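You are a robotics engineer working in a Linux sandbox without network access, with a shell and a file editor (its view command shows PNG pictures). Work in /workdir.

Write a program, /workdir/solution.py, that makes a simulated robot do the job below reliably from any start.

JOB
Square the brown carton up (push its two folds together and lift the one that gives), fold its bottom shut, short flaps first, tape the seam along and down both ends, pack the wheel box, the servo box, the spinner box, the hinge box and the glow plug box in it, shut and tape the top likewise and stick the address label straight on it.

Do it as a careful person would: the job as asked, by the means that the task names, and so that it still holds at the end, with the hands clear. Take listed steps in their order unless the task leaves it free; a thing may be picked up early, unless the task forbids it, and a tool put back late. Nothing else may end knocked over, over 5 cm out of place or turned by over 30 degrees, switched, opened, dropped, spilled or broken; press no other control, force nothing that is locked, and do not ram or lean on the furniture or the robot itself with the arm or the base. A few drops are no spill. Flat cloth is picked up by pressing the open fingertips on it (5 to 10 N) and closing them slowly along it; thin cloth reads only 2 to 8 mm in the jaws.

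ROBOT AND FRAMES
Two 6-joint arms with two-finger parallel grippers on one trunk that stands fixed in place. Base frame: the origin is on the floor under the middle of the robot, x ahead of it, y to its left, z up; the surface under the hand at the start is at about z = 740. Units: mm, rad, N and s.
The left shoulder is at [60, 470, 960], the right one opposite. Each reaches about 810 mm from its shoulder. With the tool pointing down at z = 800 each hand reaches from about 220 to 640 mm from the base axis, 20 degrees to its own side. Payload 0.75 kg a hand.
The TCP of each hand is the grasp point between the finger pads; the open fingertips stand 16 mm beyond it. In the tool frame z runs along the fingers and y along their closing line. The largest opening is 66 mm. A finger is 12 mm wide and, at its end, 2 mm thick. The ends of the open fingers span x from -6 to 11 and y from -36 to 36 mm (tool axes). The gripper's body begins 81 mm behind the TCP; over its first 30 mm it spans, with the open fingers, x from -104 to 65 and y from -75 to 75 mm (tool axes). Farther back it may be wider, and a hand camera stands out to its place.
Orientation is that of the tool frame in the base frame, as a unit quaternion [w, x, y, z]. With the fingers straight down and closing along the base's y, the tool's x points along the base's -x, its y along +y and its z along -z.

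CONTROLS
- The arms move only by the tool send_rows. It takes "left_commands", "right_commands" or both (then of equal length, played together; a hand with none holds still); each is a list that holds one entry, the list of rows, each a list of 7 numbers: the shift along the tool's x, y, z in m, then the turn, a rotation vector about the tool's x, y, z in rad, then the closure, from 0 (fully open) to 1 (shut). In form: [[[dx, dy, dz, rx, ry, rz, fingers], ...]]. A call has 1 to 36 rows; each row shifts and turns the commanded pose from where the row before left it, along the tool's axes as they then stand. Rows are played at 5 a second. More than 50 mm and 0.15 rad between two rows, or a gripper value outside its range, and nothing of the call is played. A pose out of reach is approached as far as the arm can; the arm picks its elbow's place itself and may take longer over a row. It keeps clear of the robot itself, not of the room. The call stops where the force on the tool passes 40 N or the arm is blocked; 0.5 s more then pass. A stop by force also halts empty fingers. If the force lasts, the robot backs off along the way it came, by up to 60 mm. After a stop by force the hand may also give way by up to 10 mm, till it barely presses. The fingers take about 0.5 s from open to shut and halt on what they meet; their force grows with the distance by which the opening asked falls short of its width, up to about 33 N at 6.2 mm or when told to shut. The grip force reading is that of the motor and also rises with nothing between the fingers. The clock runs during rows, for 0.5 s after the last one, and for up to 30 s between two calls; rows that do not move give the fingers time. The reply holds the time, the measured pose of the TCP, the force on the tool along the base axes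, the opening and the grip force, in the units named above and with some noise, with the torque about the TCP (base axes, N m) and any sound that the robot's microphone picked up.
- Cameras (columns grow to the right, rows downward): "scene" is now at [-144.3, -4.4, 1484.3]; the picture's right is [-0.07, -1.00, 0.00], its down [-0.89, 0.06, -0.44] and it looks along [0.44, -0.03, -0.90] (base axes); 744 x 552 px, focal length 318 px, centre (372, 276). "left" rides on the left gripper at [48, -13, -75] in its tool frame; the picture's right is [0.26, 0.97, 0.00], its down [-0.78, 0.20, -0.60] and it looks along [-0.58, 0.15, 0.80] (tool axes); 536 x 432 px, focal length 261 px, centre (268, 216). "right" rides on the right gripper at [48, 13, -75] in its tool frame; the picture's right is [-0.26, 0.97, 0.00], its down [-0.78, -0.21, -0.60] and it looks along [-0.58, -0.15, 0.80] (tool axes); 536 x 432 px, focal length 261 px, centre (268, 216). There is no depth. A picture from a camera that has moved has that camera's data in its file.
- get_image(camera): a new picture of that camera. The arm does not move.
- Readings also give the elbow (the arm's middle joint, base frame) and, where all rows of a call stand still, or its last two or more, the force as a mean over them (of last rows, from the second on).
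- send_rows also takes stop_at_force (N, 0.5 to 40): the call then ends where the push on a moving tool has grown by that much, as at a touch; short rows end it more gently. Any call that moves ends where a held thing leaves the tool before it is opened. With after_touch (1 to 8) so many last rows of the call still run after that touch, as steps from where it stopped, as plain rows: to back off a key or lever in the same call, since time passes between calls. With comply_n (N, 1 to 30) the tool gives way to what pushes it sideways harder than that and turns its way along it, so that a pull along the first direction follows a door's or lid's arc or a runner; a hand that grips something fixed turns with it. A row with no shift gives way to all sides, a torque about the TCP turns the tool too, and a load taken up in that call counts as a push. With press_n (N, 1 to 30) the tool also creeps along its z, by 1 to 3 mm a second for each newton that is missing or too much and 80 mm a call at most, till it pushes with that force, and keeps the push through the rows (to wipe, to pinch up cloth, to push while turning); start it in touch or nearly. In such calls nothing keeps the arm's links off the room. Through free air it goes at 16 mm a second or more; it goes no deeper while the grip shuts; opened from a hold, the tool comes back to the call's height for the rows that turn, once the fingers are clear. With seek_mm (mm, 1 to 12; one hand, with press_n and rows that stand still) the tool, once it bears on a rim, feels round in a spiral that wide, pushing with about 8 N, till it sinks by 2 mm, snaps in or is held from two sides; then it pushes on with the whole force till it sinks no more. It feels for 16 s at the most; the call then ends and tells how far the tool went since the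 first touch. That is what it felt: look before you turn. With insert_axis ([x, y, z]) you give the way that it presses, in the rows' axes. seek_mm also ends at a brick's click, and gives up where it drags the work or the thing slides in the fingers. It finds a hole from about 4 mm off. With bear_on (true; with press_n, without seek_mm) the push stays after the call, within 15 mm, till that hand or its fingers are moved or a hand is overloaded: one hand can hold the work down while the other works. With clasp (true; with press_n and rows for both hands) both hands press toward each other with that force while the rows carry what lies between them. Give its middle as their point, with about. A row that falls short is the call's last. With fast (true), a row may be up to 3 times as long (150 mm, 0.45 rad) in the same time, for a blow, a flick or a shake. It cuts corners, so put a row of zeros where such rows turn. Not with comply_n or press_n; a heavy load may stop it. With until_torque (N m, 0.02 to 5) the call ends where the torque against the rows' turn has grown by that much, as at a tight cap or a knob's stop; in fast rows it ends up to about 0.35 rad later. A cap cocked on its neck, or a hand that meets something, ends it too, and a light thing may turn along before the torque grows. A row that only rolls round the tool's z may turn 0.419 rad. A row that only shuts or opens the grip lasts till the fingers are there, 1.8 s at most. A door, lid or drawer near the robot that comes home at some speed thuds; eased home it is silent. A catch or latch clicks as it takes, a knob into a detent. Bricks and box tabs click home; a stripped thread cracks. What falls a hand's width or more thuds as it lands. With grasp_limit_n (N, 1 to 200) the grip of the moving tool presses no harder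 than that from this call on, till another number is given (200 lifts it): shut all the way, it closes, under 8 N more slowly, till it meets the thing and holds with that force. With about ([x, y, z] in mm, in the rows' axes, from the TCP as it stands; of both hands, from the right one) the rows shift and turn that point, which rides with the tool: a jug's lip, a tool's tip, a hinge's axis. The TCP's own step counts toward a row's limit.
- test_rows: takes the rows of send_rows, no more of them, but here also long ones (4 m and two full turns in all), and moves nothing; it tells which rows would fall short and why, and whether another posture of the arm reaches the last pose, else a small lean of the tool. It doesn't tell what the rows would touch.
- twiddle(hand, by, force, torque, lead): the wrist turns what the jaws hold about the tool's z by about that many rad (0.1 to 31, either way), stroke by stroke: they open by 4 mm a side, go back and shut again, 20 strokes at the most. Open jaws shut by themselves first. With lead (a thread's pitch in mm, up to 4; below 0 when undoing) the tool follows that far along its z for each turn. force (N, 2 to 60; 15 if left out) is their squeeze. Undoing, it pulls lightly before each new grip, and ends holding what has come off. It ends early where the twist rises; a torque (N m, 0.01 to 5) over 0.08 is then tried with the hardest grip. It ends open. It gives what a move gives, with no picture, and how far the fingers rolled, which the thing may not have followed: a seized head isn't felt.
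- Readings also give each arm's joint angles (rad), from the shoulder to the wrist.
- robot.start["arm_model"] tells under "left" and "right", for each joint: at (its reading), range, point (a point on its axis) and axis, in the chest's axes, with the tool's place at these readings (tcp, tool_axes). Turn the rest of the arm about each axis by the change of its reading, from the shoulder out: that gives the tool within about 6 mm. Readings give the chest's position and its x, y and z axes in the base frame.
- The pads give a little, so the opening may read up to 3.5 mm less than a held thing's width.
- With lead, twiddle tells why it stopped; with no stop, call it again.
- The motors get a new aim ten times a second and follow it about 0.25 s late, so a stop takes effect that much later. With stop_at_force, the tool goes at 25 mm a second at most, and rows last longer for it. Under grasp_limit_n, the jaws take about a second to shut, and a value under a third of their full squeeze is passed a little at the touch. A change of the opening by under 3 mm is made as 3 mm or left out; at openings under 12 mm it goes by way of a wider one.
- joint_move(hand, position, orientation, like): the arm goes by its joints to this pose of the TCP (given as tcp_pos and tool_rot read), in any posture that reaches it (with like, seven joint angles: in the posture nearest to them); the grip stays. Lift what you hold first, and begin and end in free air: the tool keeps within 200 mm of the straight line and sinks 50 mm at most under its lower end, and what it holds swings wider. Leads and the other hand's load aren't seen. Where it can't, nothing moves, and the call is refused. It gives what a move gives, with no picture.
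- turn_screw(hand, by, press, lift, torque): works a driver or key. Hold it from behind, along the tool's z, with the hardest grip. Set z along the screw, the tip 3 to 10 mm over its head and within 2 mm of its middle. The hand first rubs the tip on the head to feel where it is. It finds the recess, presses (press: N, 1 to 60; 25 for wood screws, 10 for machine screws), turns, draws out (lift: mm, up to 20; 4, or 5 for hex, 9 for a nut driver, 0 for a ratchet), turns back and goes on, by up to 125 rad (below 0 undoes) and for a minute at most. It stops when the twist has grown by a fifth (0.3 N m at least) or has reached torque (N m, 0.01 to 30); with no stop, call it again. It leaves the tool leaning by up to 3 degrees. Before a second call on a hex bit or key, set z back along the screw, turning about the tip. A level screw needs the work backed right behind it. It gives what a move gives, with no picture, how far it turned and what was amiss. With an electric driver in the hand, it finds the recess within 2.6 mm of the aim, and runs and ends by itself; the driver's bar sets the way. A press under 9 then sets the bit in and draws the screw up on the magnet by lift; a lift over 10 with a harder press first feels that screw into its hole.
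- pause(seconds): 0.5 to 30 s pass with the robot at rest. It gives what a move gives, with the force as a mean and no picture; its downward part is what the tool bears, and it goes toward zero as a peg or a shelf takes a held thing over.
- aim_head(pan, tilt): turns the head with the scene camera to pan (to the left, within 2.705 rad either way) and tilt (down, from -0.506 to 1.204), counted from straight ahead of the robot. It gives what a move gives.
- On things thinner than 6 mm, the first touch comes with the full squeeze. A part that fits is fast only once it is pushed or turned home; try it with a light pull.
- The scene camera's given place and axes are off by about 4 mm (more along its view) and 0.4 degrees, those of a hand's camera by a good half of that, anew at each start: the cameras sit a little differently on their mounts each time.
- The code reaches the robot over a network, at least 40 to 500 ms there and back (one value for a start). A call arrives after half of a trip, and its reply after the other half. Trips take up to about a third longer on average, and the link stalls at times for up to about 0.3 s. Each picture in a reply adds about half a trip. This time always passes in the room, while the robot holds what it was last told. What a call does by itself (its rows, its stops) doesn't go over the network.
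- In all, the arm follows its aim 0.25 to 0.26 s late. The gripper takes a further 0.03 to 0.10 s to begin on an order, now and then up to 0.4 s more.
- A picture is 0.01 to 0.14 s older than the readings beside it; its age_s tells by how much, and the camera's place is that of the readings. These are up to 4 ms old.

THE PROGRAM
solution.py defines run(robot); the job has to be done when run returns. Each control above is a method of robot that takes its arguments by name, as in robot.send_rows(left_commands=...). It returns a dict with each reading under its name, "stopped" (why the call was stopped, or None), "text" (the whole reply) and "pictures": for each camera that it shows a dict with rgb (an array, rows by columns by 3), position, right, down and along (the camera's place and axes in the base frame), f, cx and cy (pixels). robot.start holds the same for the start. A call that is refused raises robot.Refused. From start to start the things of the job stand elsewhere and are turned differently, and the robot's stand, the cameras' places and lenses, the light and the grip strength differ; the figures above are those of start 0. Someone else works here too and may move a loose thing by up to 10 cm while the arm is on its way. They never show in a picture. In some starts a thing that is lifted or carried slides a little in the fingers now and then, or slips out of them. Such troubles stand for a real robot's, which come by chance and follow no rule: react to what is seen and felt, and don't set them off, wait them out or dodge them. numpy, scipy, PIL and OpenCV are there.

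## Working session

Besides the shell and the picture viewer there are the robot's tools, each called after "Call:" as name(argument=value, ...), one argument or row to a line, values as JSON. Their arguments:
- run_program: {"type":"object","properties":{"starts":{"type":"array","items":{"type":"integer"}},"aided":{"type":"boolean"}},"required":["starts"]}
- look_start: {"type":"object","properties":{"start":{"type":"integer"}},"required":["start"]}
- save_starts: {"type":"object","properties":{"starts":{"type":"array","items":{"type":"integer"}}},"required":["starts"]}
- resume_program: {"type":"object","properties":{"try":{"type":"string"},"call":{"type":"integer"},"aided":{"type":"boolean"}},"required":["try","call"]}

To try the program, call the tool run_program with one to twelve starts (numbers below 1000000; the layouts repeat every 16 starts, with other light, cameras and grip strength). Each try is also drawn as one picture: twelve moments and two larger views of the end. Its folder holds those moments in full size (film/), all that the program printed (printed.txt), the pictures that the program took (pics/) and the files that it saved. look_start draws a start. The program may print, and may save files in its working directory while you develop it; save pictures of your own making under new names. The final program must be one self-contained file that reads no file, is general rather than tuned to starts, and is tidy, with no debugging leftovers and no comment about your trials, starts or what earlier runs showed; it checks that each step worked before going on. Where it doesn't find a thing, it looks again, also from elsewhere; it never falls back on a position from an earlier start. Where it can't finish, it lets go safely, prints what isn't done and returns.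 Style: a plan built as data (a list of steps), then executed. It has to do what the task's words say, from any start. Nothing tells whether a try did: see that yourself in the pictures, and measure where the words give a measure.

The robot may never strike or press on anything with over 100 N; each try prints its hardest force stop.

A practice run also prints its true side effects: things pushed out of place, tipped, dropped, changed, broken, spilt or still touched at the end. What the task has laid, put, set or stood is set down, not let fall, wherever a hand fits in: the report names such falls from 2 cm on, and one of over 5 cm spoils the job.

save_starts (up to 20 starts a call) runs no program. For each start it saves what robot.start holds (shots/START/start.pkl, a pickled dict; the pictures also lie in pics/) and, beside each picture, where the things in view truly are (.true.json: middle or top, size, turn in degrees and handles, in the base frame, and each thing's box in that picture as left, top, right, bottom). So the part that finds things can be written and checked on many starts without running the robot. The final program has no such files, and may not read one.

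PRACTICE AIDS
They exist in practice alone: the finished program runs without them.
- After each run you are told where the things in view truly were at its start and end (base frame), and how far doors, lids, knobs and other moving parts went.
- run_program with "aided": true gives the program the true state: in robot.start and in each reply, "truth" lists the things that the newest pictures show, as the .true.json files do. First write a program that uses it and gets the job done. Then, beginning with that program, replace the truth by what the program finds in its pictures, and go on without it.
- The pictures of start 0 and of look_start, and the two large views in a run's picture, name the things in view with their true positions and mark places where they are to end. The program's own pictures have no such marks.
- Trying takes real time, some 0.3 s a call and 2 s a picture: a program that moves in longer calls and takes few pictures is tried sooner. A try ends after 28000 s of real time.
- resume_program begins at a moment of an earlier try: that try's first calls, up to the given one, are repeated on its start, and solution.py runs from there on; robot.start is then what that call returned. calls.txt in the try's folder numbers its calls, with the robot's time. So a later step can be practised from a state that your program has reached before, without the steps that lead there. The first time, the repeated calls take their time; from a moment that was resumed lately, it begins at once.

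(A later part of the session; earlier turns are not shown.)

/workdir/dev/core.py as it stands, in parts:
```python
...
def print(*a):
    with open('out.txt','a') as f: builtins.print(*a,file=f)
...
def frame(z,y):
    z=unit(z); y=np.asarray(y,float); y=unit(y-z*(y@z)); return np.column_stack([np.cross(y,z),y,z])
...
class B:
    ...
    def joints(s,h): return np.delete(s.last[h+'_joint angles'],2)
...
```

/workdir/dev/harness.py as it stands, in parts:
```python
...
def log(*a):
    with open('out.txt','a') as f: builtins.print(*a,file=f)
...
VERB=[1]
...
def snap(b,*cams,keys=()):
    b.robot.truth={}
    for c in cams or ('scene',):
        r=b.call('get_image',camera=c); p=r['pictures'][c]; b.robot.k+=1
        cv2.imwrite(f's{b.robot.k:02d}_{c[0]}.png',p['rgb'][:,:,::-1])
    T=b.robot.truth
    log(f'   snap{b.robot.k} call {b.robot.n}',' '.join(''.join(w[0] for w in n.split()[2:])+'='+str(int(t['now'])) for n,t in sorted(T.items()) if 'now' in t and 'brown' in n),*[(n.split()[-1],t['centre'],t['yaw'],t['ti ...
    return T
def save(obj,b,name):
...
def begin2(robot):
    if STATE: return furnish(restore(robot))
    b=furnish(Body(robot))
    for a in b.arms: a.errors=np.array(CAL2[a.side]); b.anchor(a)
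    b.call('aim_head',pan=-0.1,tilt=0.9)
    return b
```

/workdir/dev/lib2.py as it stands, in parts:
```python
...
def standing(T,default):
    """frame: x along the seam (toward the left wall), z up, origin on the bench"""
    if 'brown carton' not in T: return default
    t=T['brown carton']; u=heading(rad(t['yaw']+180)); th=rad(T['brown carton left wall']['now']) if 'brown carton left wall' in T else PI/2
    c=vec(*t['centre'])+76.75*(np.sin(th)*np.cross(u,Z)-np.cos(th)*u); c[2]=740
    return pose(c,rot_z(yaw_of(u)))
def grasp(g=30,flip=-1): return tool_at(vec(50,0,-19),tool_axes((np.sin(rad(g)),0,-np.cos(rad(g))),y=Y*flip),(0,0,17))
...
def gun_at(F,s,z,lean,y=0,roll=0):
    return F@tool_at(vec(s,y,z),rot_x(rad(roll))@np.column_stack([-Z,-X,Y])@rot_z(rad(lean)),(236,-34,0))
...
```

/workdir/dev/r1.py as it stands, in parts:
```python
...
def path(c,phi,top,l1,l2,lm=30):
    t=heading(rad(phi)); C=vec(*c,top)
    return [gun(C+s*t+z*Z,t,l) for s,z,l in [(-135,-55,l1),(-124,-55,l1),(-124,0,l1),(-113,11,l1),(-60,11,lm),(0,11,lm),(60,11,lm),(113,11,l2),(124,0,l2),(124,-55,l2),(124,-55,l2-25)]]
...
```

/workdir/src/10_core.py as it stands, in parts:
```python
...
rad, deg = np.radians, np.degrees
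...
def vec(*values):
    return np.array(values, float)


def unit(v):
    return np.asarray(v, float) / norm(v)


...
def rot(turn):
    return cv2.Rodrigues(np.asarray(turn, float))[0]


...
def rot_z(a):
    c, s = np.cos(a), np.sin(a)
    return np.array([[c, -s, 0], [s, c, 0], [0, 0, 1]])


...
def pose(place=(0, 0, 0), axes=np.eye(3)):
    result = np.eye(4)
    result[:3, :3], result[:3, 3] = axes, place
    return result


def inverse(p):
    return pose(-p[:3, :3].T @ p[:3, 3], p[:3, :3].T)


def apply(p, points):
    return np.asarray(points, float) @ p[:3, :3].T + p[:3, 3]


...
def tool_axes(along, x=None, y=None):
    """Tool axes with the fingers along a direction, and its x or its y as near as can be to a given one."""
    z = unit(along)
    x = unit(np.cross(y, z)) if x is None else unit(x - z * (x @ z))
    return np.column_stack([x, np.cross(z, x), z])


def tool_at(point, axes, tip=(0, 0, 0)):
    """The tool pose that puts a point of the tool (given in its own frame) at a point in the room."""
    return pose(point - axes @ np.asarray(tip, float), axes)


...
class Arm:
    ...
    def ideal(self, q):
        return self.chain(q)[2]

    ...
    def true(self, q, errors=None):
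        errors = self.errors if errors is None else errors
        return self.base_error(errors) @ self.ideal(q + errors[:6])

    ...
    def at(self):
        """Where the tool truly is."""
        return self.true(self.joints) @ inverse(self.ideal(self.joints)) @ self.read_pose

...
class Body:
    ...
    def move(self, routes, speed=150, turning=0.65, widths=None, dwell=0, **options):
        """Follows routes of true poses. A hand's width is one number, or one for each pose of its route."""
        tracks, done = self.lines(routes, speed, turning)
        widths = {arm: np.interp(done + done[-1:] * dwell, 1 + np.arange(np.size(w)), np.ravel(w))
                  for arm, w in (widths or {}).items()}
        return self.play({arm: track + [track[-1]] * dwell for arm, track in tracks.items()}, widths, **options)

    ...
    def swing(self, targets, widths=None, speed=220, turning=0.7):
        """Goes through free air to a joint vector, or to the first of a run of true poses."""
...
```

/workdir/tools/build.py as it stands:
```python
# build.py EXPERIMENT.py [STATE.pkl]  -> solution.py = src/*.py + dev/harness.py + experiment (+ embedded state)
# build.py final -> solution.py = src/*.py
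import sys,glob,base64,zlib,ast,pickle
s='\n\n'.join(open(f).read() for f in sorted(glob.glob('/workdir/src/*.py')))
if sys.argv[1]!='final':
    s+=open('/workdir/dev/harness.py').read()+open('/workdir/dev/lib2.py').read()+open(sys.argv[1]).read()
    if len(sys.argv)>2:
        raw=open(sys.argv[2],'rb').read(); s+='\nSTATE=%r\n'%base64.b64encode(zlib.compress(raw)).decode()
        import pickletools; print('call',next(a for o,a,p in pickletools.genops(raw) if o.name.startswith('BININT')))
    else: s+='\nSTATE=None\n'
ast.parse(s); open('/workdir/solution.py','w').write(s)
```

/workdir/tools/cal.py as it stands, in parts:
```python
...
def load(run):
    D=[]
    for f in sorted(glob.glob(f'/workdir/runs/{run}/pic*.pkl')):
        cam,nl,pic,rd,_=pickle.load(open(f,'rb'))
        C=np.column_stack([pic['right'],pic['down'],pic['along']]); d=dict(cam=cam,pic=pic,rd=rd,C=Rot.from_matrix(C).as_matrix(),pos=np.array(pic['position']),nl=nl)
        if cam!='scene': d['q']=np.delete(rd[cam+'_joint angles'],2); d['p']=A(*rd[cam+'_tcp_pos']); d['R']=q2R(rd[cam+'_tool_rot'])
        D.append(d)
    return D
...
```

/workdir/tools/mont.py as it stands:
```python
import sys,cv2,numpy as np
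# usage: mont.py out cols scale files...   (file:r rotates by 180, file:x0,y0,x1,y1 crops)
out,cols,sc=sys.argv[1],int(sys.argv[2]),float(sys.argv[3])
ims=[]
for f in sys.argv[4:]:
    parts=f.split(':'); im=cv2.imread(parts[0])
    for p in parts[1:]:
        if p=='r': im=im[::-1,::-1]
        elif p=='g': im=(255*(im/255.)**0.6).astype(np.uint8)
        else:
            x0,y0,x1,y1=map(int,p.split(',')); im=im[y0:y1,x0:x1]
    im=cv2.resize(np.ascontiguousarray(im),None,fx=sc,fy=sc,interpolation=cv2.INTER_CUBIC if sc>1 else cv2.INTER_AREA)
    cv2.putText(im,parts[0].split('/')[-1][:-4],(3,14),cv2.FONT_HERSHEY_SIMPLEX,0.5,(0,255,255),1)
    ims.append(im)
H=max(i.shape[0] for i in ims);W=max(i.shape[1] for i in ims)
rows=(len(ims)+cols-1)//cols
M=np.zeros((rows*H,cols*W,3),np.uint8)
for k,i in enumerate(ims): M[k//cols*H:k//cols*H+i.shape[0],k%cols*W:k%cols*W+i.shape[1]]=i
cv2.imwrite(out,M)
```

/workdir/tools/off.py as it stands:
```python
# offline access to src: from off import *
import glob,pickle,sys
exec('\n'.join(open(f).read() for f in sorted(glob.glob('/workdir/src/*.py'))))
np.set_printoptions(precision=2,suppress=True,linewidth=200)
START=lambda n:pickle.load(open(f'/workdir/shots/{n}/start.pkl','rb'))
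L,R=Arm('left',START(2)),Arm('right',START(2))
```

View /workdir/v/a.png

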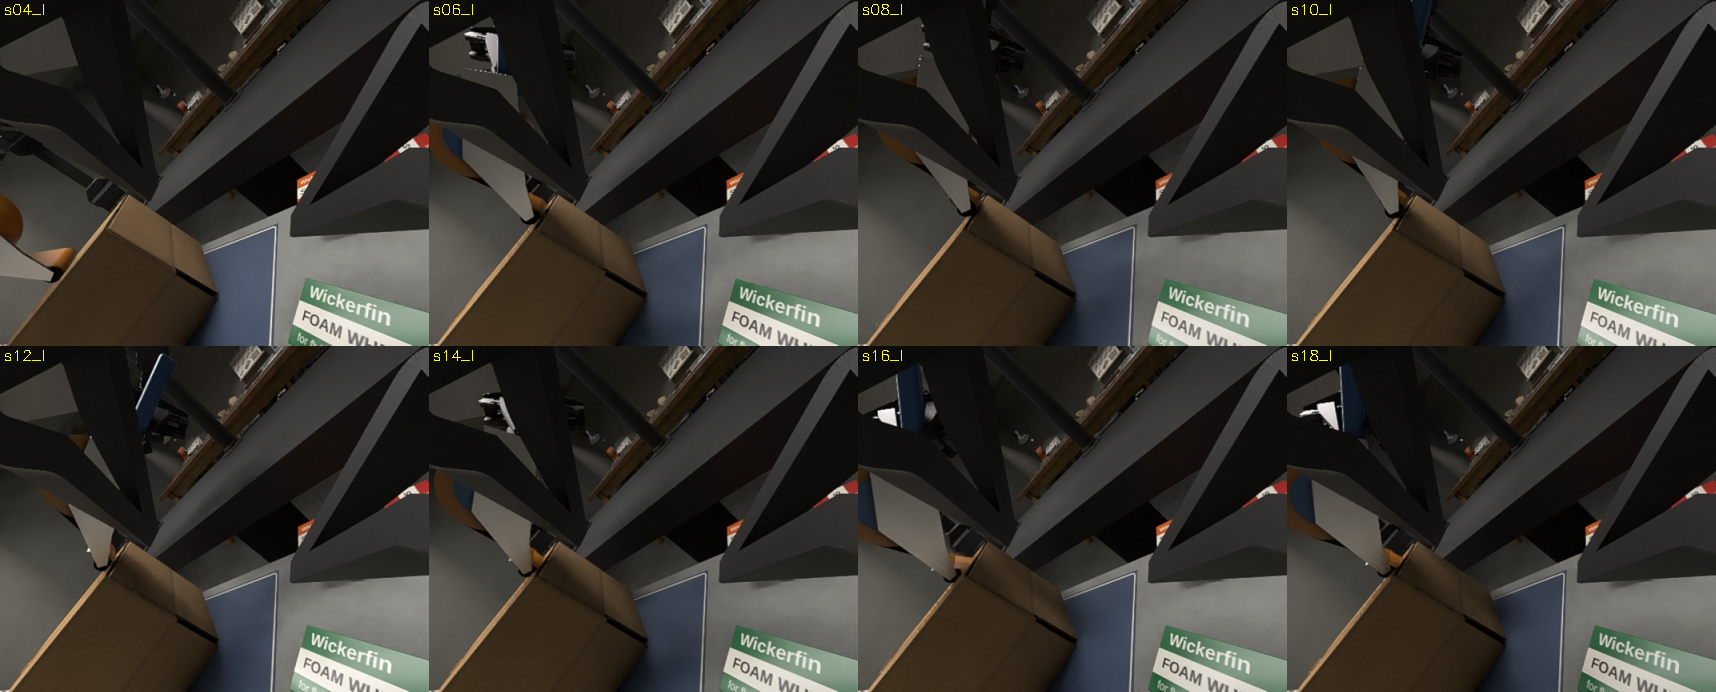

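```bash
cd /workdir
cat > dev/e19.py <<'EOF'
def experiment(robot):
    b=begin2(robot); L,R=b.arms; VERB[0]=0
    F=standing(snap(b),pose((382,-100,740),rot_z(rad(135))))
    GR=grasp()
    T=lambda s,z,l,y=0:gun_at(F,s,z,l,y)@GR
    def aim(eye,target):
        cam=np.column_stack([(0.26,0.97,0),(-.78,.2,-.6),(-.58,.15,.8)]); a=unit(target-eye); r=unit(np.cross(a,Z))*-1
        return tool_at(eye,np.column_stack([r,np.cross(a,r),a])@np.linalg.inv(tool_axes(cam[:,2],x=cam[:,0])),(48,-13,-75))
    b.swing({L:[aim(vec(470,130,1000),apply(F,(110,0,250)))]}); VERB[0]=1
    for k in ([(60,184,30),(100,186,35)],[(125,190,45),(145,190,52)],[(147,170,56),(135,150,58)],[(118,140,58)],[(118,115,58)],[(119,112,45)],[(124,110,32)],[(132,108,20)],[(160,108,20)]):
        b.move({R:[T(*p) for p in k]},speed=40); t=snap(b,'scene','left',keys=('gun',))
        if 'blue tape gun' in t:
            g=t['blue tape gun']; log('      in F',apply(inverse(F),g['centre']),apply(inverse(F),g['handles'][0]['centre']) if g.get('handles') else '', 'model',apply(inverse(F)@R.at@inverse(GR),[(0,0,0),(236,-34,0)]).ravel())
        if k[0]==(147,170,56): save(b,b,'over')
    save(b,b,'end')
EOF
python3 tools/build.py dev/e19.py runs/044_start2/state_mid.pkl; python3 tools/dry.py; python3 -c "
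import json
print([t for t in json.load(open('shots/2/pics/000_scene.true.json')) if 'gun' in t['name']])"
```

```text
call 126
   9s 40 l[404.  69. 991.] 
  13s 19 r[ 255.   33. 1105.] 
  16s 13 r[ 189.   99. 1077.] 
  19s 8 r[ 186.  102. 1022.] 
save over
  20s 3 r[ 198.   90. 1012.] 
  22s 4 r[198.  90. 987.] 
  24s 6 r[ 221.   67. 1014.] 
  25s 5 r[ 245.   43. 1033.] 
  27s 5 r[ 267.   21. 1042.] 
  28s 4 r[ 247.   41. 1042.] 
save endTraceback (most recent call last):
  File "<string>", line 3, in <module>
    print([t for t in json.load(open('shots/2/pics/000_scene.true.json')) if 'gun' in t['name']])
                                                                                      ~^^^^^^^^
TypeError: string indices must be integers, not 'str'
```

```bash
cd /workdir && python3 -c "
import json
d=json.load(open('shots/2/pics/000_scene.true.json')); print(d.keys())
for k,v in d.items():
    if isinstance(v,list): print([t for t in v if 'gun' in t['name'] or 'label' in t['name']])"
```

```text
dict_keys(['time_s', 'things'])
[{'name': 'address label', 'centre': [555.0, -375.0, 815.0], 'size': [76.0, 114.0, 0.0], 'yaw': -90.0, 'tilt': 0, 'foot_top_z': [814.0, 816.0], 'box': [462, 263, 498, 291]}]
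```

```bash
cd /workdir && grep -l "tape gun" shots/*/pics/*.true.json | head -2; python3 -c "
import json,glob
for f in glob.glob('shots/*/pics/*.true.json'):
    t=[t for t in json.load(open(f))['things'] if 'gun' in t['name']]
    if t: print(f,t)" | head -20 | cut -c1-420
```

```text
shots/13/pics/000_left.true.json
shots/13/pics/000_right.true.json
shots/13/pics/000_scene.true.json [{'name': 'blue tape gun', 'centre': [454.0, -518.0, 769.0], 'size': [307.0, 125.0, 58.0], 'yaw': 5.0, 'tilt': 0, 'foot_top_z': [740.0, 798.0], 'handles': [[362.0, -543.0, 769.0]], 'box': [537, 312, 606, 407]}]
shots/13/pics/000_right.true.json [{'name': 'blue tape gun', 'centre': [454.0, -518.0, 769.0], 'size': [307.0, 125.0, 58.0], 'yaw': 5.0, 'tilt': 0, 'foot_top_z': [740.0, 798.0], 'handles': [[362.0, -543.0, 769.0]], 'box': [374, 0, 507, 285]}]
shots/13/pics/000_left.true.json [{'name': 'blue tape gun', 'centre': [454.0, -518.0, 769.0], 'size': [307.0, 125.0, 58.0], 'yaw': 5.0, 'tilt': 0, 'foot_top_z': [740.0, 798.0], 'handles': [[362.0, -543.0, 769.0]]}]
```

```bash
cd /workdir && sed -i "s/g\['handles'\]\[0\]\['centre'\]/g['handles'][0]/" dev/e19.py && python3 tools/build.py dev/e19.py runs/044_start2/state_mid.pkl
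```

```text
call 126
```

Call:
resume_program(
  try="044_start2",
  call=126,
  aided=true,
)

```text
start 2: the program ran to its end; ended at 287 s after 30 calls; force stops 0; side effects: sc gun is still touched; picture: runs/045_start2/film.png
truly, at the start (base frame, mm): brown carton middle [420.0, -10.0, 742.0], turned -90.0 degrees; wheel box middle [407.0, 209.0, 753.0], turned 68.0 degrees; brown carton inside top [375.0, -10.0, 818.0], turned -90.0 degrees; servo box middle [318.0, 365.0, 755.0], turned -176.0 degrees; spinner box middle [278.0, 212.0, 760.0], turned 89.0 degrees; hinge box middle [498.0, 342.0, 750.0], turned -34.0 degrees; glow plug box middle [283.0, 283.0, 751.0], turned 179.0 degrees; address label middle [555.0, -375.0, 815.0], turned -90.0 degrees; brown carton front bottom flap middle [331.0, -10.0, 742.0], turned to 0.0 degrees (shut 90.0, open 0.0); brown carton left bottom flap middle [335.0, 25.0, 748.0], turned to 0.0 degrees (shut 90.0, open 0.0); brown carton back bottom flap middle [331.0, -160.0, 751.0], turned to 0.0 degrees (shut 90.0, open 0.0); brown carton left wall middle [420.0, 25.0, 748.0], turned to 2.0 degrees (shut 90.0, open 0.0); brown carton back wall middle [420.0, -160.0, 751.0], turned to 178.0 degrees (shut 90.0, open 0.0); brown carton left top flap middle [505.0, 25.0, 748.0], turned to 0.0 degrees (shut 90.0, open 0.0); brown carton front top flap middle [509.0, -10.0, 742.0], turned to 0.0 degrees (shut 90.0, open 0.0); brown carton back top flap middle [509.0, -160.0, 751.0], turned to 0.0 degrees (shut 90.0, open 0.0)
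truly, at the end (base frame, mm): brown carton middle [344.0, -175.0, 866.0], turned -45.0 degrees; wheel box middle [407.0, 212.0, 753.0], turned 68.0 degrees; brown carton inside top [399.0, -121.0, 911.0], turned -45.0 degrees; servo box middle [318.0, 365.0, 755.0], turned -176.0 degrees; spinner box middle [278.0, 212.0, 760.0], turned 89.0 degrees; hinge box middle [498.0, 342.0, 750.0], turned -34.0 degrees; glow plug box middle [283.0, 283.0, 751.0], turned 179.0 degrees; address label middle [555.0, -375.0, 815.0], turned -90.0 degrees; blue tape gun middle [267.0, 13.0, 997.0], turned -52.0 degrees; brown carton left bottom flap middle [347.0, -71.0, 908.0], turned to 98.5 degrees (shut 90.0, open 0.0); brown carton back bottom flap middle [430.0, -98.0, 917.0], turned to 90.3 degrees (shut 90.0, open 0.0); brown carton left wall middle [322.0, -44.0, 866.0], turned to 87.6 degrees (shut 90.0, open 0.0); brown carton back wall middle [457.0, -71.0, 866.0], turned to 92.4 degrees (shut 90.0, open 0.0); brown carton front bottom flap middle [371.0, -148.0, 917.0], turned to 90.2 degrees (shut 90.0, open 0.0); brown carton left top flap middle [322.0, -44.0, 782.0], turned to -0.0 degrees (shut 90.0, open 0.0); carton leaflet middle [627.0, -65.0, 885.0], turned -90.0 degrees
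truly, parts that move: brown carton front bottom flap turns from 90 (shut) to 0 (open) degrees: 0 at the start, 0 to 90.5 on the way, 90.2 at the end; brown carton left bottom flap turns from 90 (shut) to 0 (open) degrees: 0 at the start, 0 to 98.9 on the way, 98.5 at the end; brown carton back bottom flap turns from 90 (shut) to 0 (open) degrees: 0 at the start, 0 to 90.4 on the way, 90.3 at the end; brown carton left wall turns from 90 (shut) to 0 (open) degrees: 2 at the start, 2 to 87.6 on the way, 87.6 at the end; brown carton back wall turns from 90 (shut) to 0 (open) degrees: 178 at the start, 92.4 to 178 on the way, 92.4 at the end; brown carton left top flap turns from 90 (shut) to 0 (open) degrees: 0 at the start, 0 to 0 on the way, -0 at the end; brown carton front top flap turns from 90 (shut) to 0 (open) degrees: 0 at the start, 0 to 2.2 on the way, 1.4 at the end; brown carton back top flap turns from 90 (shut) to 0 (open) degrees: 0 at the start, 0 to 1 on the way, 1 at the end
```

```bash
cd /workdir && tools/show 230,130,520,380 5 1.2 | grep -v snap; D=$(tools/last); python3 tools/mont.py v/a.png 3 1 $(for f in $D/s*_l.png; do echo $f:r; done)
```

```text
 TEXT 130 ['heard: rip, rip, rip']
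130 264s r goal [ 255. 32. 1105.] err [ 1.4 -2.4 7. ] 0.8 F [ 0. -7.2 -2.4] w 21.6 g 33.3 
 in F [136.9 1. 336. ] [204. -2.5 402. ] model [204.4 0.7 406.1 99.7 0.6 192. ]
133 268s r goal [ 188. 98. 1077.] err [ 1.1 -0.5 -1.2] 2.3 F [ 1.4 -9.7 -5.9] w 21.6 g 33.0 
 in F [223.8 0.3 312. ] [307.3 -3.9 359. ] model [308. -1. 362.1 149.7 2.2 183.8]
136 272s r goal [ 185. 101. 1022.] err [ 1.7 -1. -1.8] 2.5 F [-1. 1.7 -2.3] w 21.6 g 32.9 
 in F [225.2 0.3 262. ] [312.9 -3.9 300. ] model [314.4 -1.2 303.5 138.5 3.1 142.6]
== saved over at call 138 t 271.5
139 274s r goal [ 197. 89. 1012.] err [ 0.7 -0.2 -4.6] 2.1 F [-2. 11.6 -5.7] w 21.6 g 32.9 
 in F [209. 1. 250.] [296.7 -3.2 288. ] model [298.8 -1.2 290.4 121.4 3.7 131.3]
142 276s r goal [197. 89. 987.] err [1.9 0. 0.6] 2.1 F [-0.3 0.8 -0.9] w 21.6 g 33.2 
 in F [209. -0.4 230. ] [296.7 -4.6 268. ] model [298.1 -2.1 270.6 121.1 1.9 110.9]
145 279s r goal [ 220. 66. 1014.] err [ 1.3 -1.3 -3.2] 1.8 F [-0.8 9.3 -5.8] w 21.6 g 33.1 
 in F [181.4 1.7 241. ] [257.8 -2.5 297. ] model [259.2 -0.7 300.6 121.6 3.3 105.9]
148 281s r goal [ 244. 42. 1033.] err [-0.5 0.5 -1. ] 1.7 F [-0.5 9.6 -4.5] w 21.6 g 33.0 
 in F [156.7 1. 252. ] [218.9 -3.2 324. ] model [220.1 -0.6 327.8 129.4 2.5 107.3]
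151 284s r goal [ 267. 20. 1042.] err [-1. 0.2 0.8] 1.5 F [ 0.5 8.8 -4.1] w 21.6 g 32.7 
 in F [134. 2.4 256. ] [180.7 -1.8 339. ] model [180.8 0.1 342.6 137.1 2.3 108.2]
154 286s r goal [ 247. 40. 1042.] err [ 1. -0.1 1.8] 1.8 F [-0.5 -8.6 -5.7] w 21.6 g 32.9 
 in F [161.6 0.3 257. ] [206.9 -3.9 340. ] model [206.9 -0.9 343.6 165. -0.1 108.9]
== saved end at call 156 t 286.2
```

View /workdir/v/a.png

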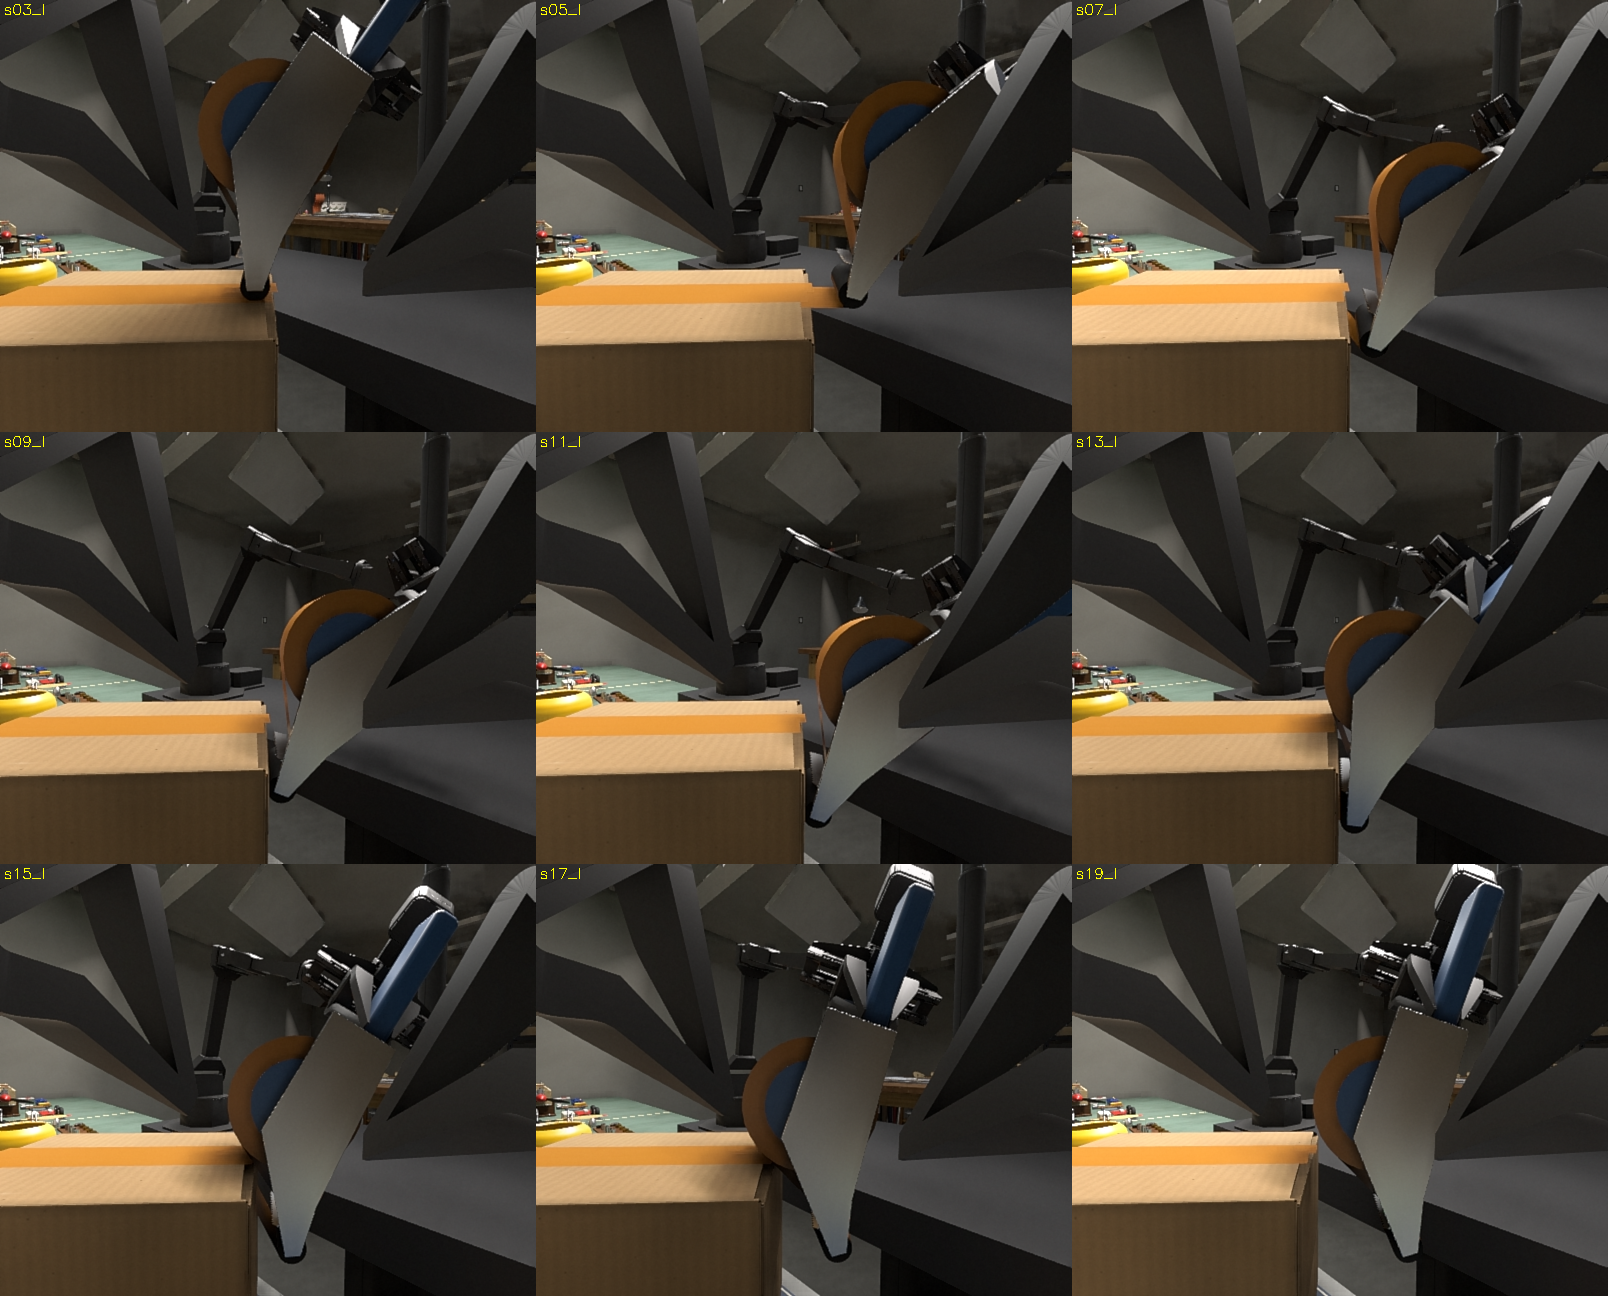

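```bash
cd /workdir && D=$(tools/last); python3 - <<'EOF'
import cv2,numpy as np
D='/workdir/runs/045_start2/'
ims=[cv2.resize(cv2.imread(D+f's{k:02d}_l.png')[::-1,::-1][250:420,200:360],None,fx=2.6,fy=2.6,interpolation=cv2.INTER_CUBIC) for k in (7,9,11,13,15,17,19)]
ims=[(255*(i/255.)**.65).astype(np.uint8) for i in ims]
s=cv2.resize(cv2.imread(D+'s18_s.png')[190:360,260:420],None,fx=2.6,fy=2.6,interpolation=cv2.INTER_CUBIC)
cv2.imwrite('/workdir/v/a.png',np.vstack([np.hstack(ims[:4]),np.hstack(ims[4:]+[s])]))
EOF
```

```text
(no output)
```

View /workdir/v/a.png

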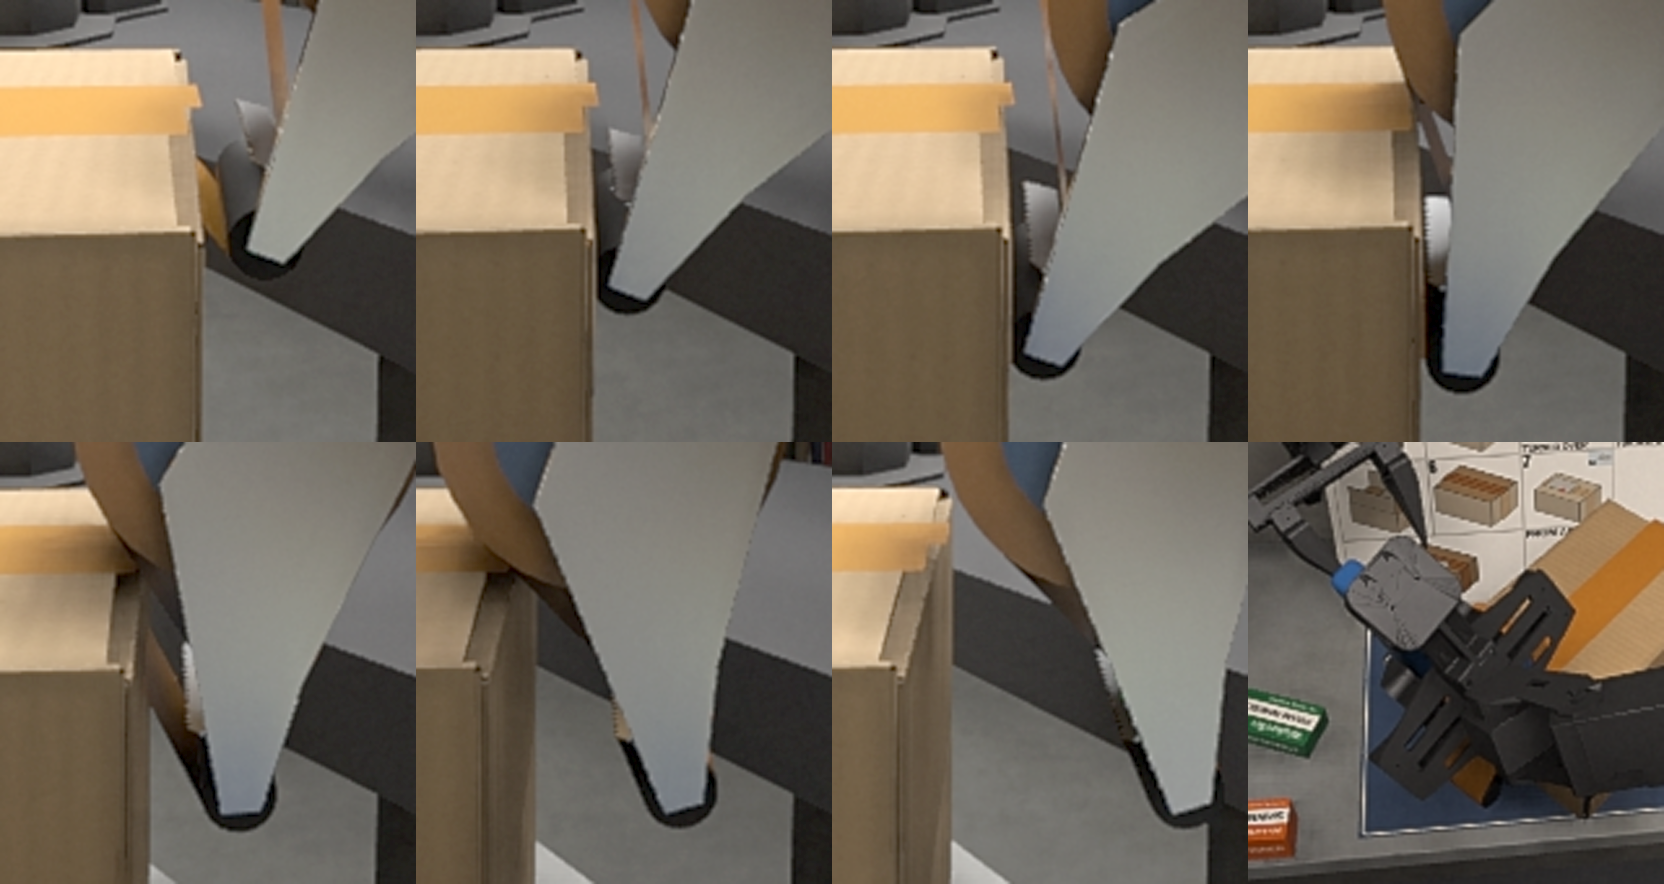

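```bash
cd /workdir; cat tools/cal.py; cat runs/045_start2/pics/$(ls runs/045_start2/pics | grep left.json | head -1)
```

```text
exec(open('/workdir/dev/core.py').read().replace("def print(","def print_("))
import glob,sys
from scipy.optimize import least_squares
from scipy.ndimage import map_coordinates
def sample(img,uv): return cv2.remap(img,(uv[...,0]-.5).astype('f4'),(uv[...,1]-.5).astype('f4'),cv2.INTER_LINEAR,borderValue=0)
def proj(pos,C,pic,P):
    c=(P-pos)@C; return c[...,:2]/np.maximum(c[...,2:],1)*pic['f']+[pic['cx'],pic['cy']]
def matpts(m):
    cx,cy,hx,hy=m; P=[];N=[]
    for sx in (-1,1):
        for t in np.linspace(-.97,.97,40): P.append((cx+sx*hx,cy+t*hy,740.3));N.append((-sx,0,0))
        for t in np.linspace(-.96,.96,28): P.append((cx+t*hx,cy+sx*hy,740.3));N.append((0,-sx,0))
    return np.array(P),np.array(N,float)
def measure(pic,pos,C,m,W):
    P,N=matpts(m); rgb=cv2.GaussianBlur(pic['rgb'].astype('f4'),(0,0),0.7); lum=rgb.mean(2); blue=(rgb[...,2]-rgb[...,0])/(rgb.sum(2)+20)
    uv=proj(pos,C,pic,P); t=proj(pos,C,pic,P+np.cross(N,Z))-uv; t/=np.linalg.norm(t,axis=1)[:,None]; n=t[:,::-1]*[1,-1]
    sc=((proj(pos,C,pic,P+N)-uv)*n).sum(1); n*=np.sign(sc)[:,None]; sc=abs(sc)
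    s=np.arange(-W,W+.1,.5); H,Wd=lum.shape
    def prof(img,off): return sum(sample(img,uv[:,None]+n[:,None]*(s[None]+off[:,None])[...,None]+t[:,None]*k) for k in(-1.5,0,1.5))/3
    d=np.maximum(1.6,2.5*sc)
    l0,l1,l2=prof(lum,0*d),prof(lum,d),prof(lum,-d)
    score=(2*l0-l1-l2)/(l0+20)*(prof(blue,1.6*d)>0.04)*(np.minimum(l0-l1,l0-l2)>0)
    k=score.argmax(1);i=np.arange(len(k));ok=(score[i,k]>0.15)&(k>0)&(k<len(s)-1); k=np.clip(k,1,len(s)-2)
    r=2*l0-l1-l2; a,b,c=r[i,k-1],r[i,k],r[i,k+1]; off=s[k]+.5*np.clip(.5*(a-c)/np.minimum(a-2*b+c,-1e-6),-1,1)
    hit=uv+n*off[:,None]; ok&=(hit>6).all(1)&(hit<[Wd-6,H-6]).all(1)&((P-pos)@C[:,2]>50)
    return np.where(ok)[0],hit[ok],n[ok]
def load(run):
    D=[]
    for f in sorted(glob.glob(f'/workdir/runs/{run}/pic*.pkl')):
        cam,nl,pic,rd,_=pickle.load(open(f,'rb'))
        C=np.column_stack([pic['right'],pic['down'],pic['along']]); d=dict(cam=cam,pic=pic,rd=rd,C=Rot.from_matrix(C).as_matrix(),pos=np.array(pic['position']),nl=nl)
        if cam!='scene': d['q']=np.delete(rd[cam+'_joint angles'],2); d['p']=A(*rd[cam+'_tcp_pos']); d['R']=q2R(rd[cam+'_tool_rot'])
        D.append(d)
    return D
if __name__=='__main__':
    run=sys.argv[1]; D=[d for d in load(run) if d['cam']!='scene']; m=A(415,-85,141.5,206.5)
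    for d in D:
        x=np.zeros(6)
        def cam(x): return d['pos']+x[:3],rv(x[3:]/1000)@d['C']
        for W in (22,12,5,3):
            idx,hit,n=measure(d['pic'],*cam(x),m,W); P=matpts(m)[0][idx]
            f=lambda x:np.r_[((proj(*cam(x),d['pic'],P)-hit)*n).sum(1),x[:3]/40,x[3:]/200]
            r=least_squares(f,x,loss='soft_l1' if W>10 else 'cauchy',f_scale=max(.4,W/10)); x=r.x
        d['x']=x; d['obs']=(idx,hit,n); cov=np.linalg.inv(r.jac.T@r.jac)*.09
        pos,C=cam(x); Rt=C@d['C'].T; tcp=pos+Rt@(d['p']-d['pos'])
        print(d['cam'][0],len(idx),'%.2f'%np.median(abs(r.fun)),d['q'].round(1),'tcp',(tcp-d['p']).round(1),'rot',deg(x[3:]/1000).round(1),'tool',deg(d['R'].T@x[3:]/1000).round(1),np.sqrt(np.diag(cov))[:3].max().round(1))
    for d in D: d['pic']={k:v for k,v in d['pic'].items() if k!='rgb'}
    pickle.dump(D,open(f'/workdir/runs/{run}/cal.pkl','wb'))
{"position": [469.5, 297.3, 934.7], "right": [0.3215, -0.5481, 0.7721], "down": [-0.6521, 0.463, 0.6002], "along": [-0.6865, -0.6966, -0.2086], "f": 261.4, "cx": 268.0, "cy": 216.0, "age_s": 0.045}
```

```bash
cd /workdir && cat tools/cal2.py; ls runs/045_start2/pics | head -30; cat tools/rect.py
```

```text
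import sys; sys.argv.append('')
exec(open('/workdir/tools/cal.py').read().split("if __name__")[0])
def gtorque(h,q):
    # unit-ish gravity torques (N m) from rough link masses
    p,R,P,Ax=fk(h,q,True); S,E,W=P[0],P[2],P[3]
    bodies=[(1,S+(E-S)*.65,.8),(2,E+(W-E)*.35,.32),(3,E+(W-E)*.8,.41),(4,W+R[:,2]*45,.12),(5,W+R[:,2]*85-R[:,0]*10,.55)]
    return np.array([sum(Ax[j]@np.cross((c-P[j])/1000,-9.81*m*Z) for k,c,m in bodies if k>=j) for j in range(6)])
def fit(run,h,use,verbose=True):
    D=[d for d in load(run) if d['cam']==h]; L=pickle.load(open(f'/workdir/runs/{run}/log.pkl','rb'))
    for d in D:
        d['g']=gtorque(h,d['q']); d['Cp']=d['R'].T@(d['pos']-d['p']); d['CR']=d['R'].T@d['C']
        J=jac(h,d['q']);J[:3]/=1000; d['tau']=J.T@np.r_[d['rd'][h+'_ft_force'],d['rd'][h+'_ft_torque']]
        d['dir']=np.tanh((L[d['nl']-1][0][h]-L[d['nl']-2][0][h])/0.02)
        d['fp'],d['fR']=fk(h,d['q'])
    m0=A(415,-85,141.5,206.5)
    # x: off6 mount6 sag6 back6 dir6 mat4 base6
    sig=np.r_[[60]*6,[3]*3,[6]*3,[20]*6,[20]*6,[20]*6,.01,.01,2,2,[5]*3,[10]*3]
    for k,sl in dict(sag=slice(12,18),back=slice(18,24),dir=slice(24,30),base=slice(34,40)).items():
        if k not in use: sig[sl]=1e-3
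    def cam(x,d):
        q=d['q']+(x[:6]+x[12:18]*d['g']+x[18:24]*np.tanh(d['g']/0.03)+x[24:30]*d['dir'])/1000
        p,R=fk(h,q); p=p+d['p']-d['fp']; R=R@d['fR'].T@d['R']; Rb=rv(x[37:40]/1000); p=SH[h]+Rb@(p-SH[h])+x[34:37]; R=Rb@R
        return p+R@(d['Cp']+x[6:9]),R@rv(x[9:12]/1000)@d['CR']
    x=np.zeros(40)
    for W in (30,20,10,4,3):
        for d in D: d['obs']=measure(d['pic'],*cam(x,d),m0+x[30:34],W)
        def f(z):
            x=z*sig; P=matpts(m0+x[30:34])[0]
            return np.concatenate([((proj(*cam(x,d),d['pic'],P[d['obs'][0]])-d['obs'][1])*d['obs'][2]).sum(1) for d in D]+[z*2])
        r=least_squares(f,x/sig,loss='soft_l1',f_scale=max(.5,W/10),max_nfev=12); x=r.x*sig
    e=r.fun[:-40]; print(run,h,use,'n',len(e),'med %.2f p90 %.2f'%(np.median(abs(e)),np.percentile(abs(e),90)))
    print('   off',x[:6].round(1),'mount',x[6:12].round(1),'mat',x[30:34].round(1))
    for k,sl in dict(sag=slice(12,18),back=slice(18,24),dir=slice(24,30),base=slice(34,40)).items():
        if k in use: print('  ',k,x[sl].round(1))
    return D,x,cam
if __name__=='__main__':
  for use in ((),('sag','back','dir','base')):
    for run in ('006_start2','006_start13'):
        for h in SG: fit(run,h,use)
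164_left.json
164_left.png
165_scene.json
165_scene.png
170_scene.json
170_scene.png
171_left.json
171_left.png
173_scene.json
173_scene.png
174_left.json
174_left.png
176_scene.json
176_scene.png
177_left.json
177_left.png
179_scene.json
179_scene.png
180_left.json
180_left.png
182_scene.json
182_scene.png
183_left.json
183_left.png
185_scene.json
185_scene.png
186_left.json
186_left.png
188_scene.json
188_scene.png
import sys,cv2,json,numpy as np
def load(f):
    d=json.load(open(f[:-4]+'.json')); d['bgr']=cv2.imread(f); return d
def rect(d,z,x0,x1,y0,y1,s):
    grid=20 if s>2 else 50
    xs=x1-np.arange(int((x1-x0)*s))/s; ys=y1-np.arange(int((y1-y0)*s))/s
    Xg,Yg=np.meshgrid(xs,ys,indexing='ij'); P=np.stack([Xg,Yg,np.full_like(Xg,z)],-1)-d['position']
    w=P@d['along']; u=P@d['right']/w*d['f']+d['cx']-.5; v=P@d['down']/w*d['f']+d['cy']-.5
    im=cv2.remap(d['bgr'],u.astype('f4'),v.astype('f4'),cv2.INTER_CUBIC); im=(255*(im/255.)**0.65).astype('u1')
    for x in range(int(np.ceil(x0/grid))*grid,int(x1),grid):
        r=int((x1-x)*s); cv2.putText(im,str(x),(0,r),0,0.4,(0,255,255)); im[min(r,len(im)-1),::4]=(0,255,255)
    for y in range(int(np.ceil(y0/grid))*grid,int(y1),grid):
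        c=int((y1-y)*s); cv2.putText(im,str(y),(c,10),0,0.4,(0,255,255)); im[::4,min(c,im.shape[1]-1)]=(0,255,255)
    return im
if __name__=='__main__':
    z,x0,x1,y0,y1,s=map(float,sys.argv[2:8])
    cv2.imwrite(sys.argv[1],np.hstack([rect(load(f),z,x0,x1,y0,y1,s) for f in sys.argv[8:]]))
```

```bash
cd /workdir && cat > src/20_sight.py <<'EOF'
# ---------------------------------------------------------------- pictures

class View:
    """A picture, and where its camera truly was."""

    def __init__(self, picture, arm=None):
        self.rgb = np.asarray(picture['rgb'], np.float32)
        self.focal, self.middle = picture['f'], vec(picture['cx'], picture['cy'])
        axes = Rotation.from_matrix(np.column_stack([picture['right'], picture['down'], picture['along']]))
        self.told = pose(picture['position'], axes.as_matrix())
        self.arm = arm
        if arm:
            self.joints = arm.joints.copy()
            self.residue = inverse(arm.ideal(arm.joints)) @ arm.read_pose
            self.mount = inverse(arm.read_pose) @ self.told
        self.pose = self.placed(arm.errors) if arm else self.told

    def placed(self, errors):
        """The camera's pose under a guess at the errors of its arm."""
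        mount = pose(self.mount[:3, 3] + errors[12:15], rot(errors[15:18]) @ self.mount[:3, :3])
        return self.arm.true(self.joints, errors) @ self.residue @ mount

    @property
    def eye(self):
        return self.pose[:3, 3]

    def project(self, points, camera=None):
        local = apply(inverse(self.pose if camera is None else camera), points)
        return local[..., :2] / np.maximum(local[..., 2:], 1) * self.focal + self.middle

    def shows(self, pixels, margin=3):
        return ((pixels > margin) & (pixels < vec(*self.rgb.shape[1::-1]) - margin)).all(-1)

    def sample(self, pixels, image=None):
        """The image's values at an array (rows, columns, 2) of pixel places; zero outside it."""
        grid = (pixels - 0.5).astype(np.float32)
        return cv2.remap(self.rgb if image is None else image, grid, None, cv2.INTER_LINEAR)

    def hits(self, pixels, plane):
        """Where the rays through pixels meet the xy plane of a pose, in that pose's frame."""
        camera = inverse(plane) @ self.pose
        flat = (np.asarray(pixels, float) - self.middle) / self.focal
        rays = np.concatenate([flat, np.ones_like(flat[..., :1])], -1) @ camera[:3, :3].T
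        return camera[:3, 3] - rays * camera[2, 3] / rays[..., 2:]

    def patch(self, plane, xs, ys, image=None):
        """The image as it falls on the xy plane of a pose; rows go with xs and columns with ys."""
        grid = np.stack([*np.meshgrid(xs, ys, indexing='ij'), np.zeros((len(xs), len(ys)))], -1)
        return self.sample(self.project(apply(plane, grid)), image)
EOF
python3 - <<'EOF'
s=open('/workdir/dev/harness.py').read()
s=s.replace("        cv2.imwrite(f's{b.robot.k:02d}_{c[0]}.png',p['rgb'][:,:,::-1])\n","        cv2.imwrite(f's{b.robot.k:02d}_{c[0]}.png',p['rgb'][:,:,::-1]); pickle.dump((View(p,getattr(b,c,None)).pose,p['f'],p['cx'],p['cy'],b.left.at,b.right.at,r.get('truth')),open(f's{b.robot.k:02d}_{c[0]}.pkl','wb'))\n")
open('/workdir/dev/harness.py','w').write(s)
EOF
cat >> tools/off.py <<'EOF'
import types
sys.modules['sol']=types.SimpleNamespace(**globals())
def state(f): return pickle.load(open(f,'rb'))[1]
def shot(f):
    P,fo,cx,cy,la,ra,tr=pickle.load(open(f[:-4]+'.pkl','rb'))
    v=View(dict(rgb=cv2.imread(f)[:,:,::-1],f=fo,cx=cx,cy=cy,position=P[:3,3],right=P[:3,0],down=P[:3,1],along=P[:3,2])); v.left,v.right,v.truth=la,ra,{t['name']:t for t in tr or []}
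    return v
def gridded(im,xs,ys,step=20,g=.65):
    im=(255*(np.clip(im,0,255)/255.)**g).astype('u1')[:,:,::-1].copy()
    for k in range(-1000,1000,step):
        if min(xs)<k<max(xs): r=int(np.argmin(abs(xs-k))); im[r,::4]=(0,255,255); cv2.putText(im,str(k),(0,r),0,.4,(0,255,255))
        if min(ys)<k<max(ys): c=int(np.argmin(abs(ys-k))); im[::4,c]=(0,255,255); cv2.putText(im,str(k),(c,10),0,.4,(0,255,255))
    return im
EOF
cat > /tmp/m.py <<'EOF'
import sys; sys.path.insert(0,'/workdir/tools')
from off import *
import json
b=state('/workdir/runs/045_start2/state_end.pkl')
F=pose((379.3,-99.3,740),rot_z(rad(135)))
ims=[]
for k,w in (('188',-29),('183',-29),('183',24)):
    f='/workdir/runs/045_start2/pics/%s_left'%({'188':'171'}.get(k,k)); p=json.load(open(f+'.json')); p['rgb']=cv2.imread(f+'.png')[:,:,::-1]
    v=View(p,b.left); print(apply(inverse(F),v.eye))
    plane=F@pose((0,w,0),np.column_stack([Z,X,Y]))
    xs=np.arange(420,60,-.5); ys=np.arange(40,300,.5)
    ims.append(gridded(v.patch(plane,xs,ys),xs,ys))
cv2.imwrite('/workdir/v/a.png',np.hstack(ims))
EOF
python3 /tmp/m.py; ls runs/045_start2/pics | grep left.png
```

```text
[  93.59 -223.17  256.56]
[  93.16 -223.09  255.55]
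[  93.16 -223.09  255.55]
164_left.png
171_left.png
174_left.png
177_left.png
180_left.png
183_left.png
186_left.png
189_left.png
192_left.png
195_left.png
```

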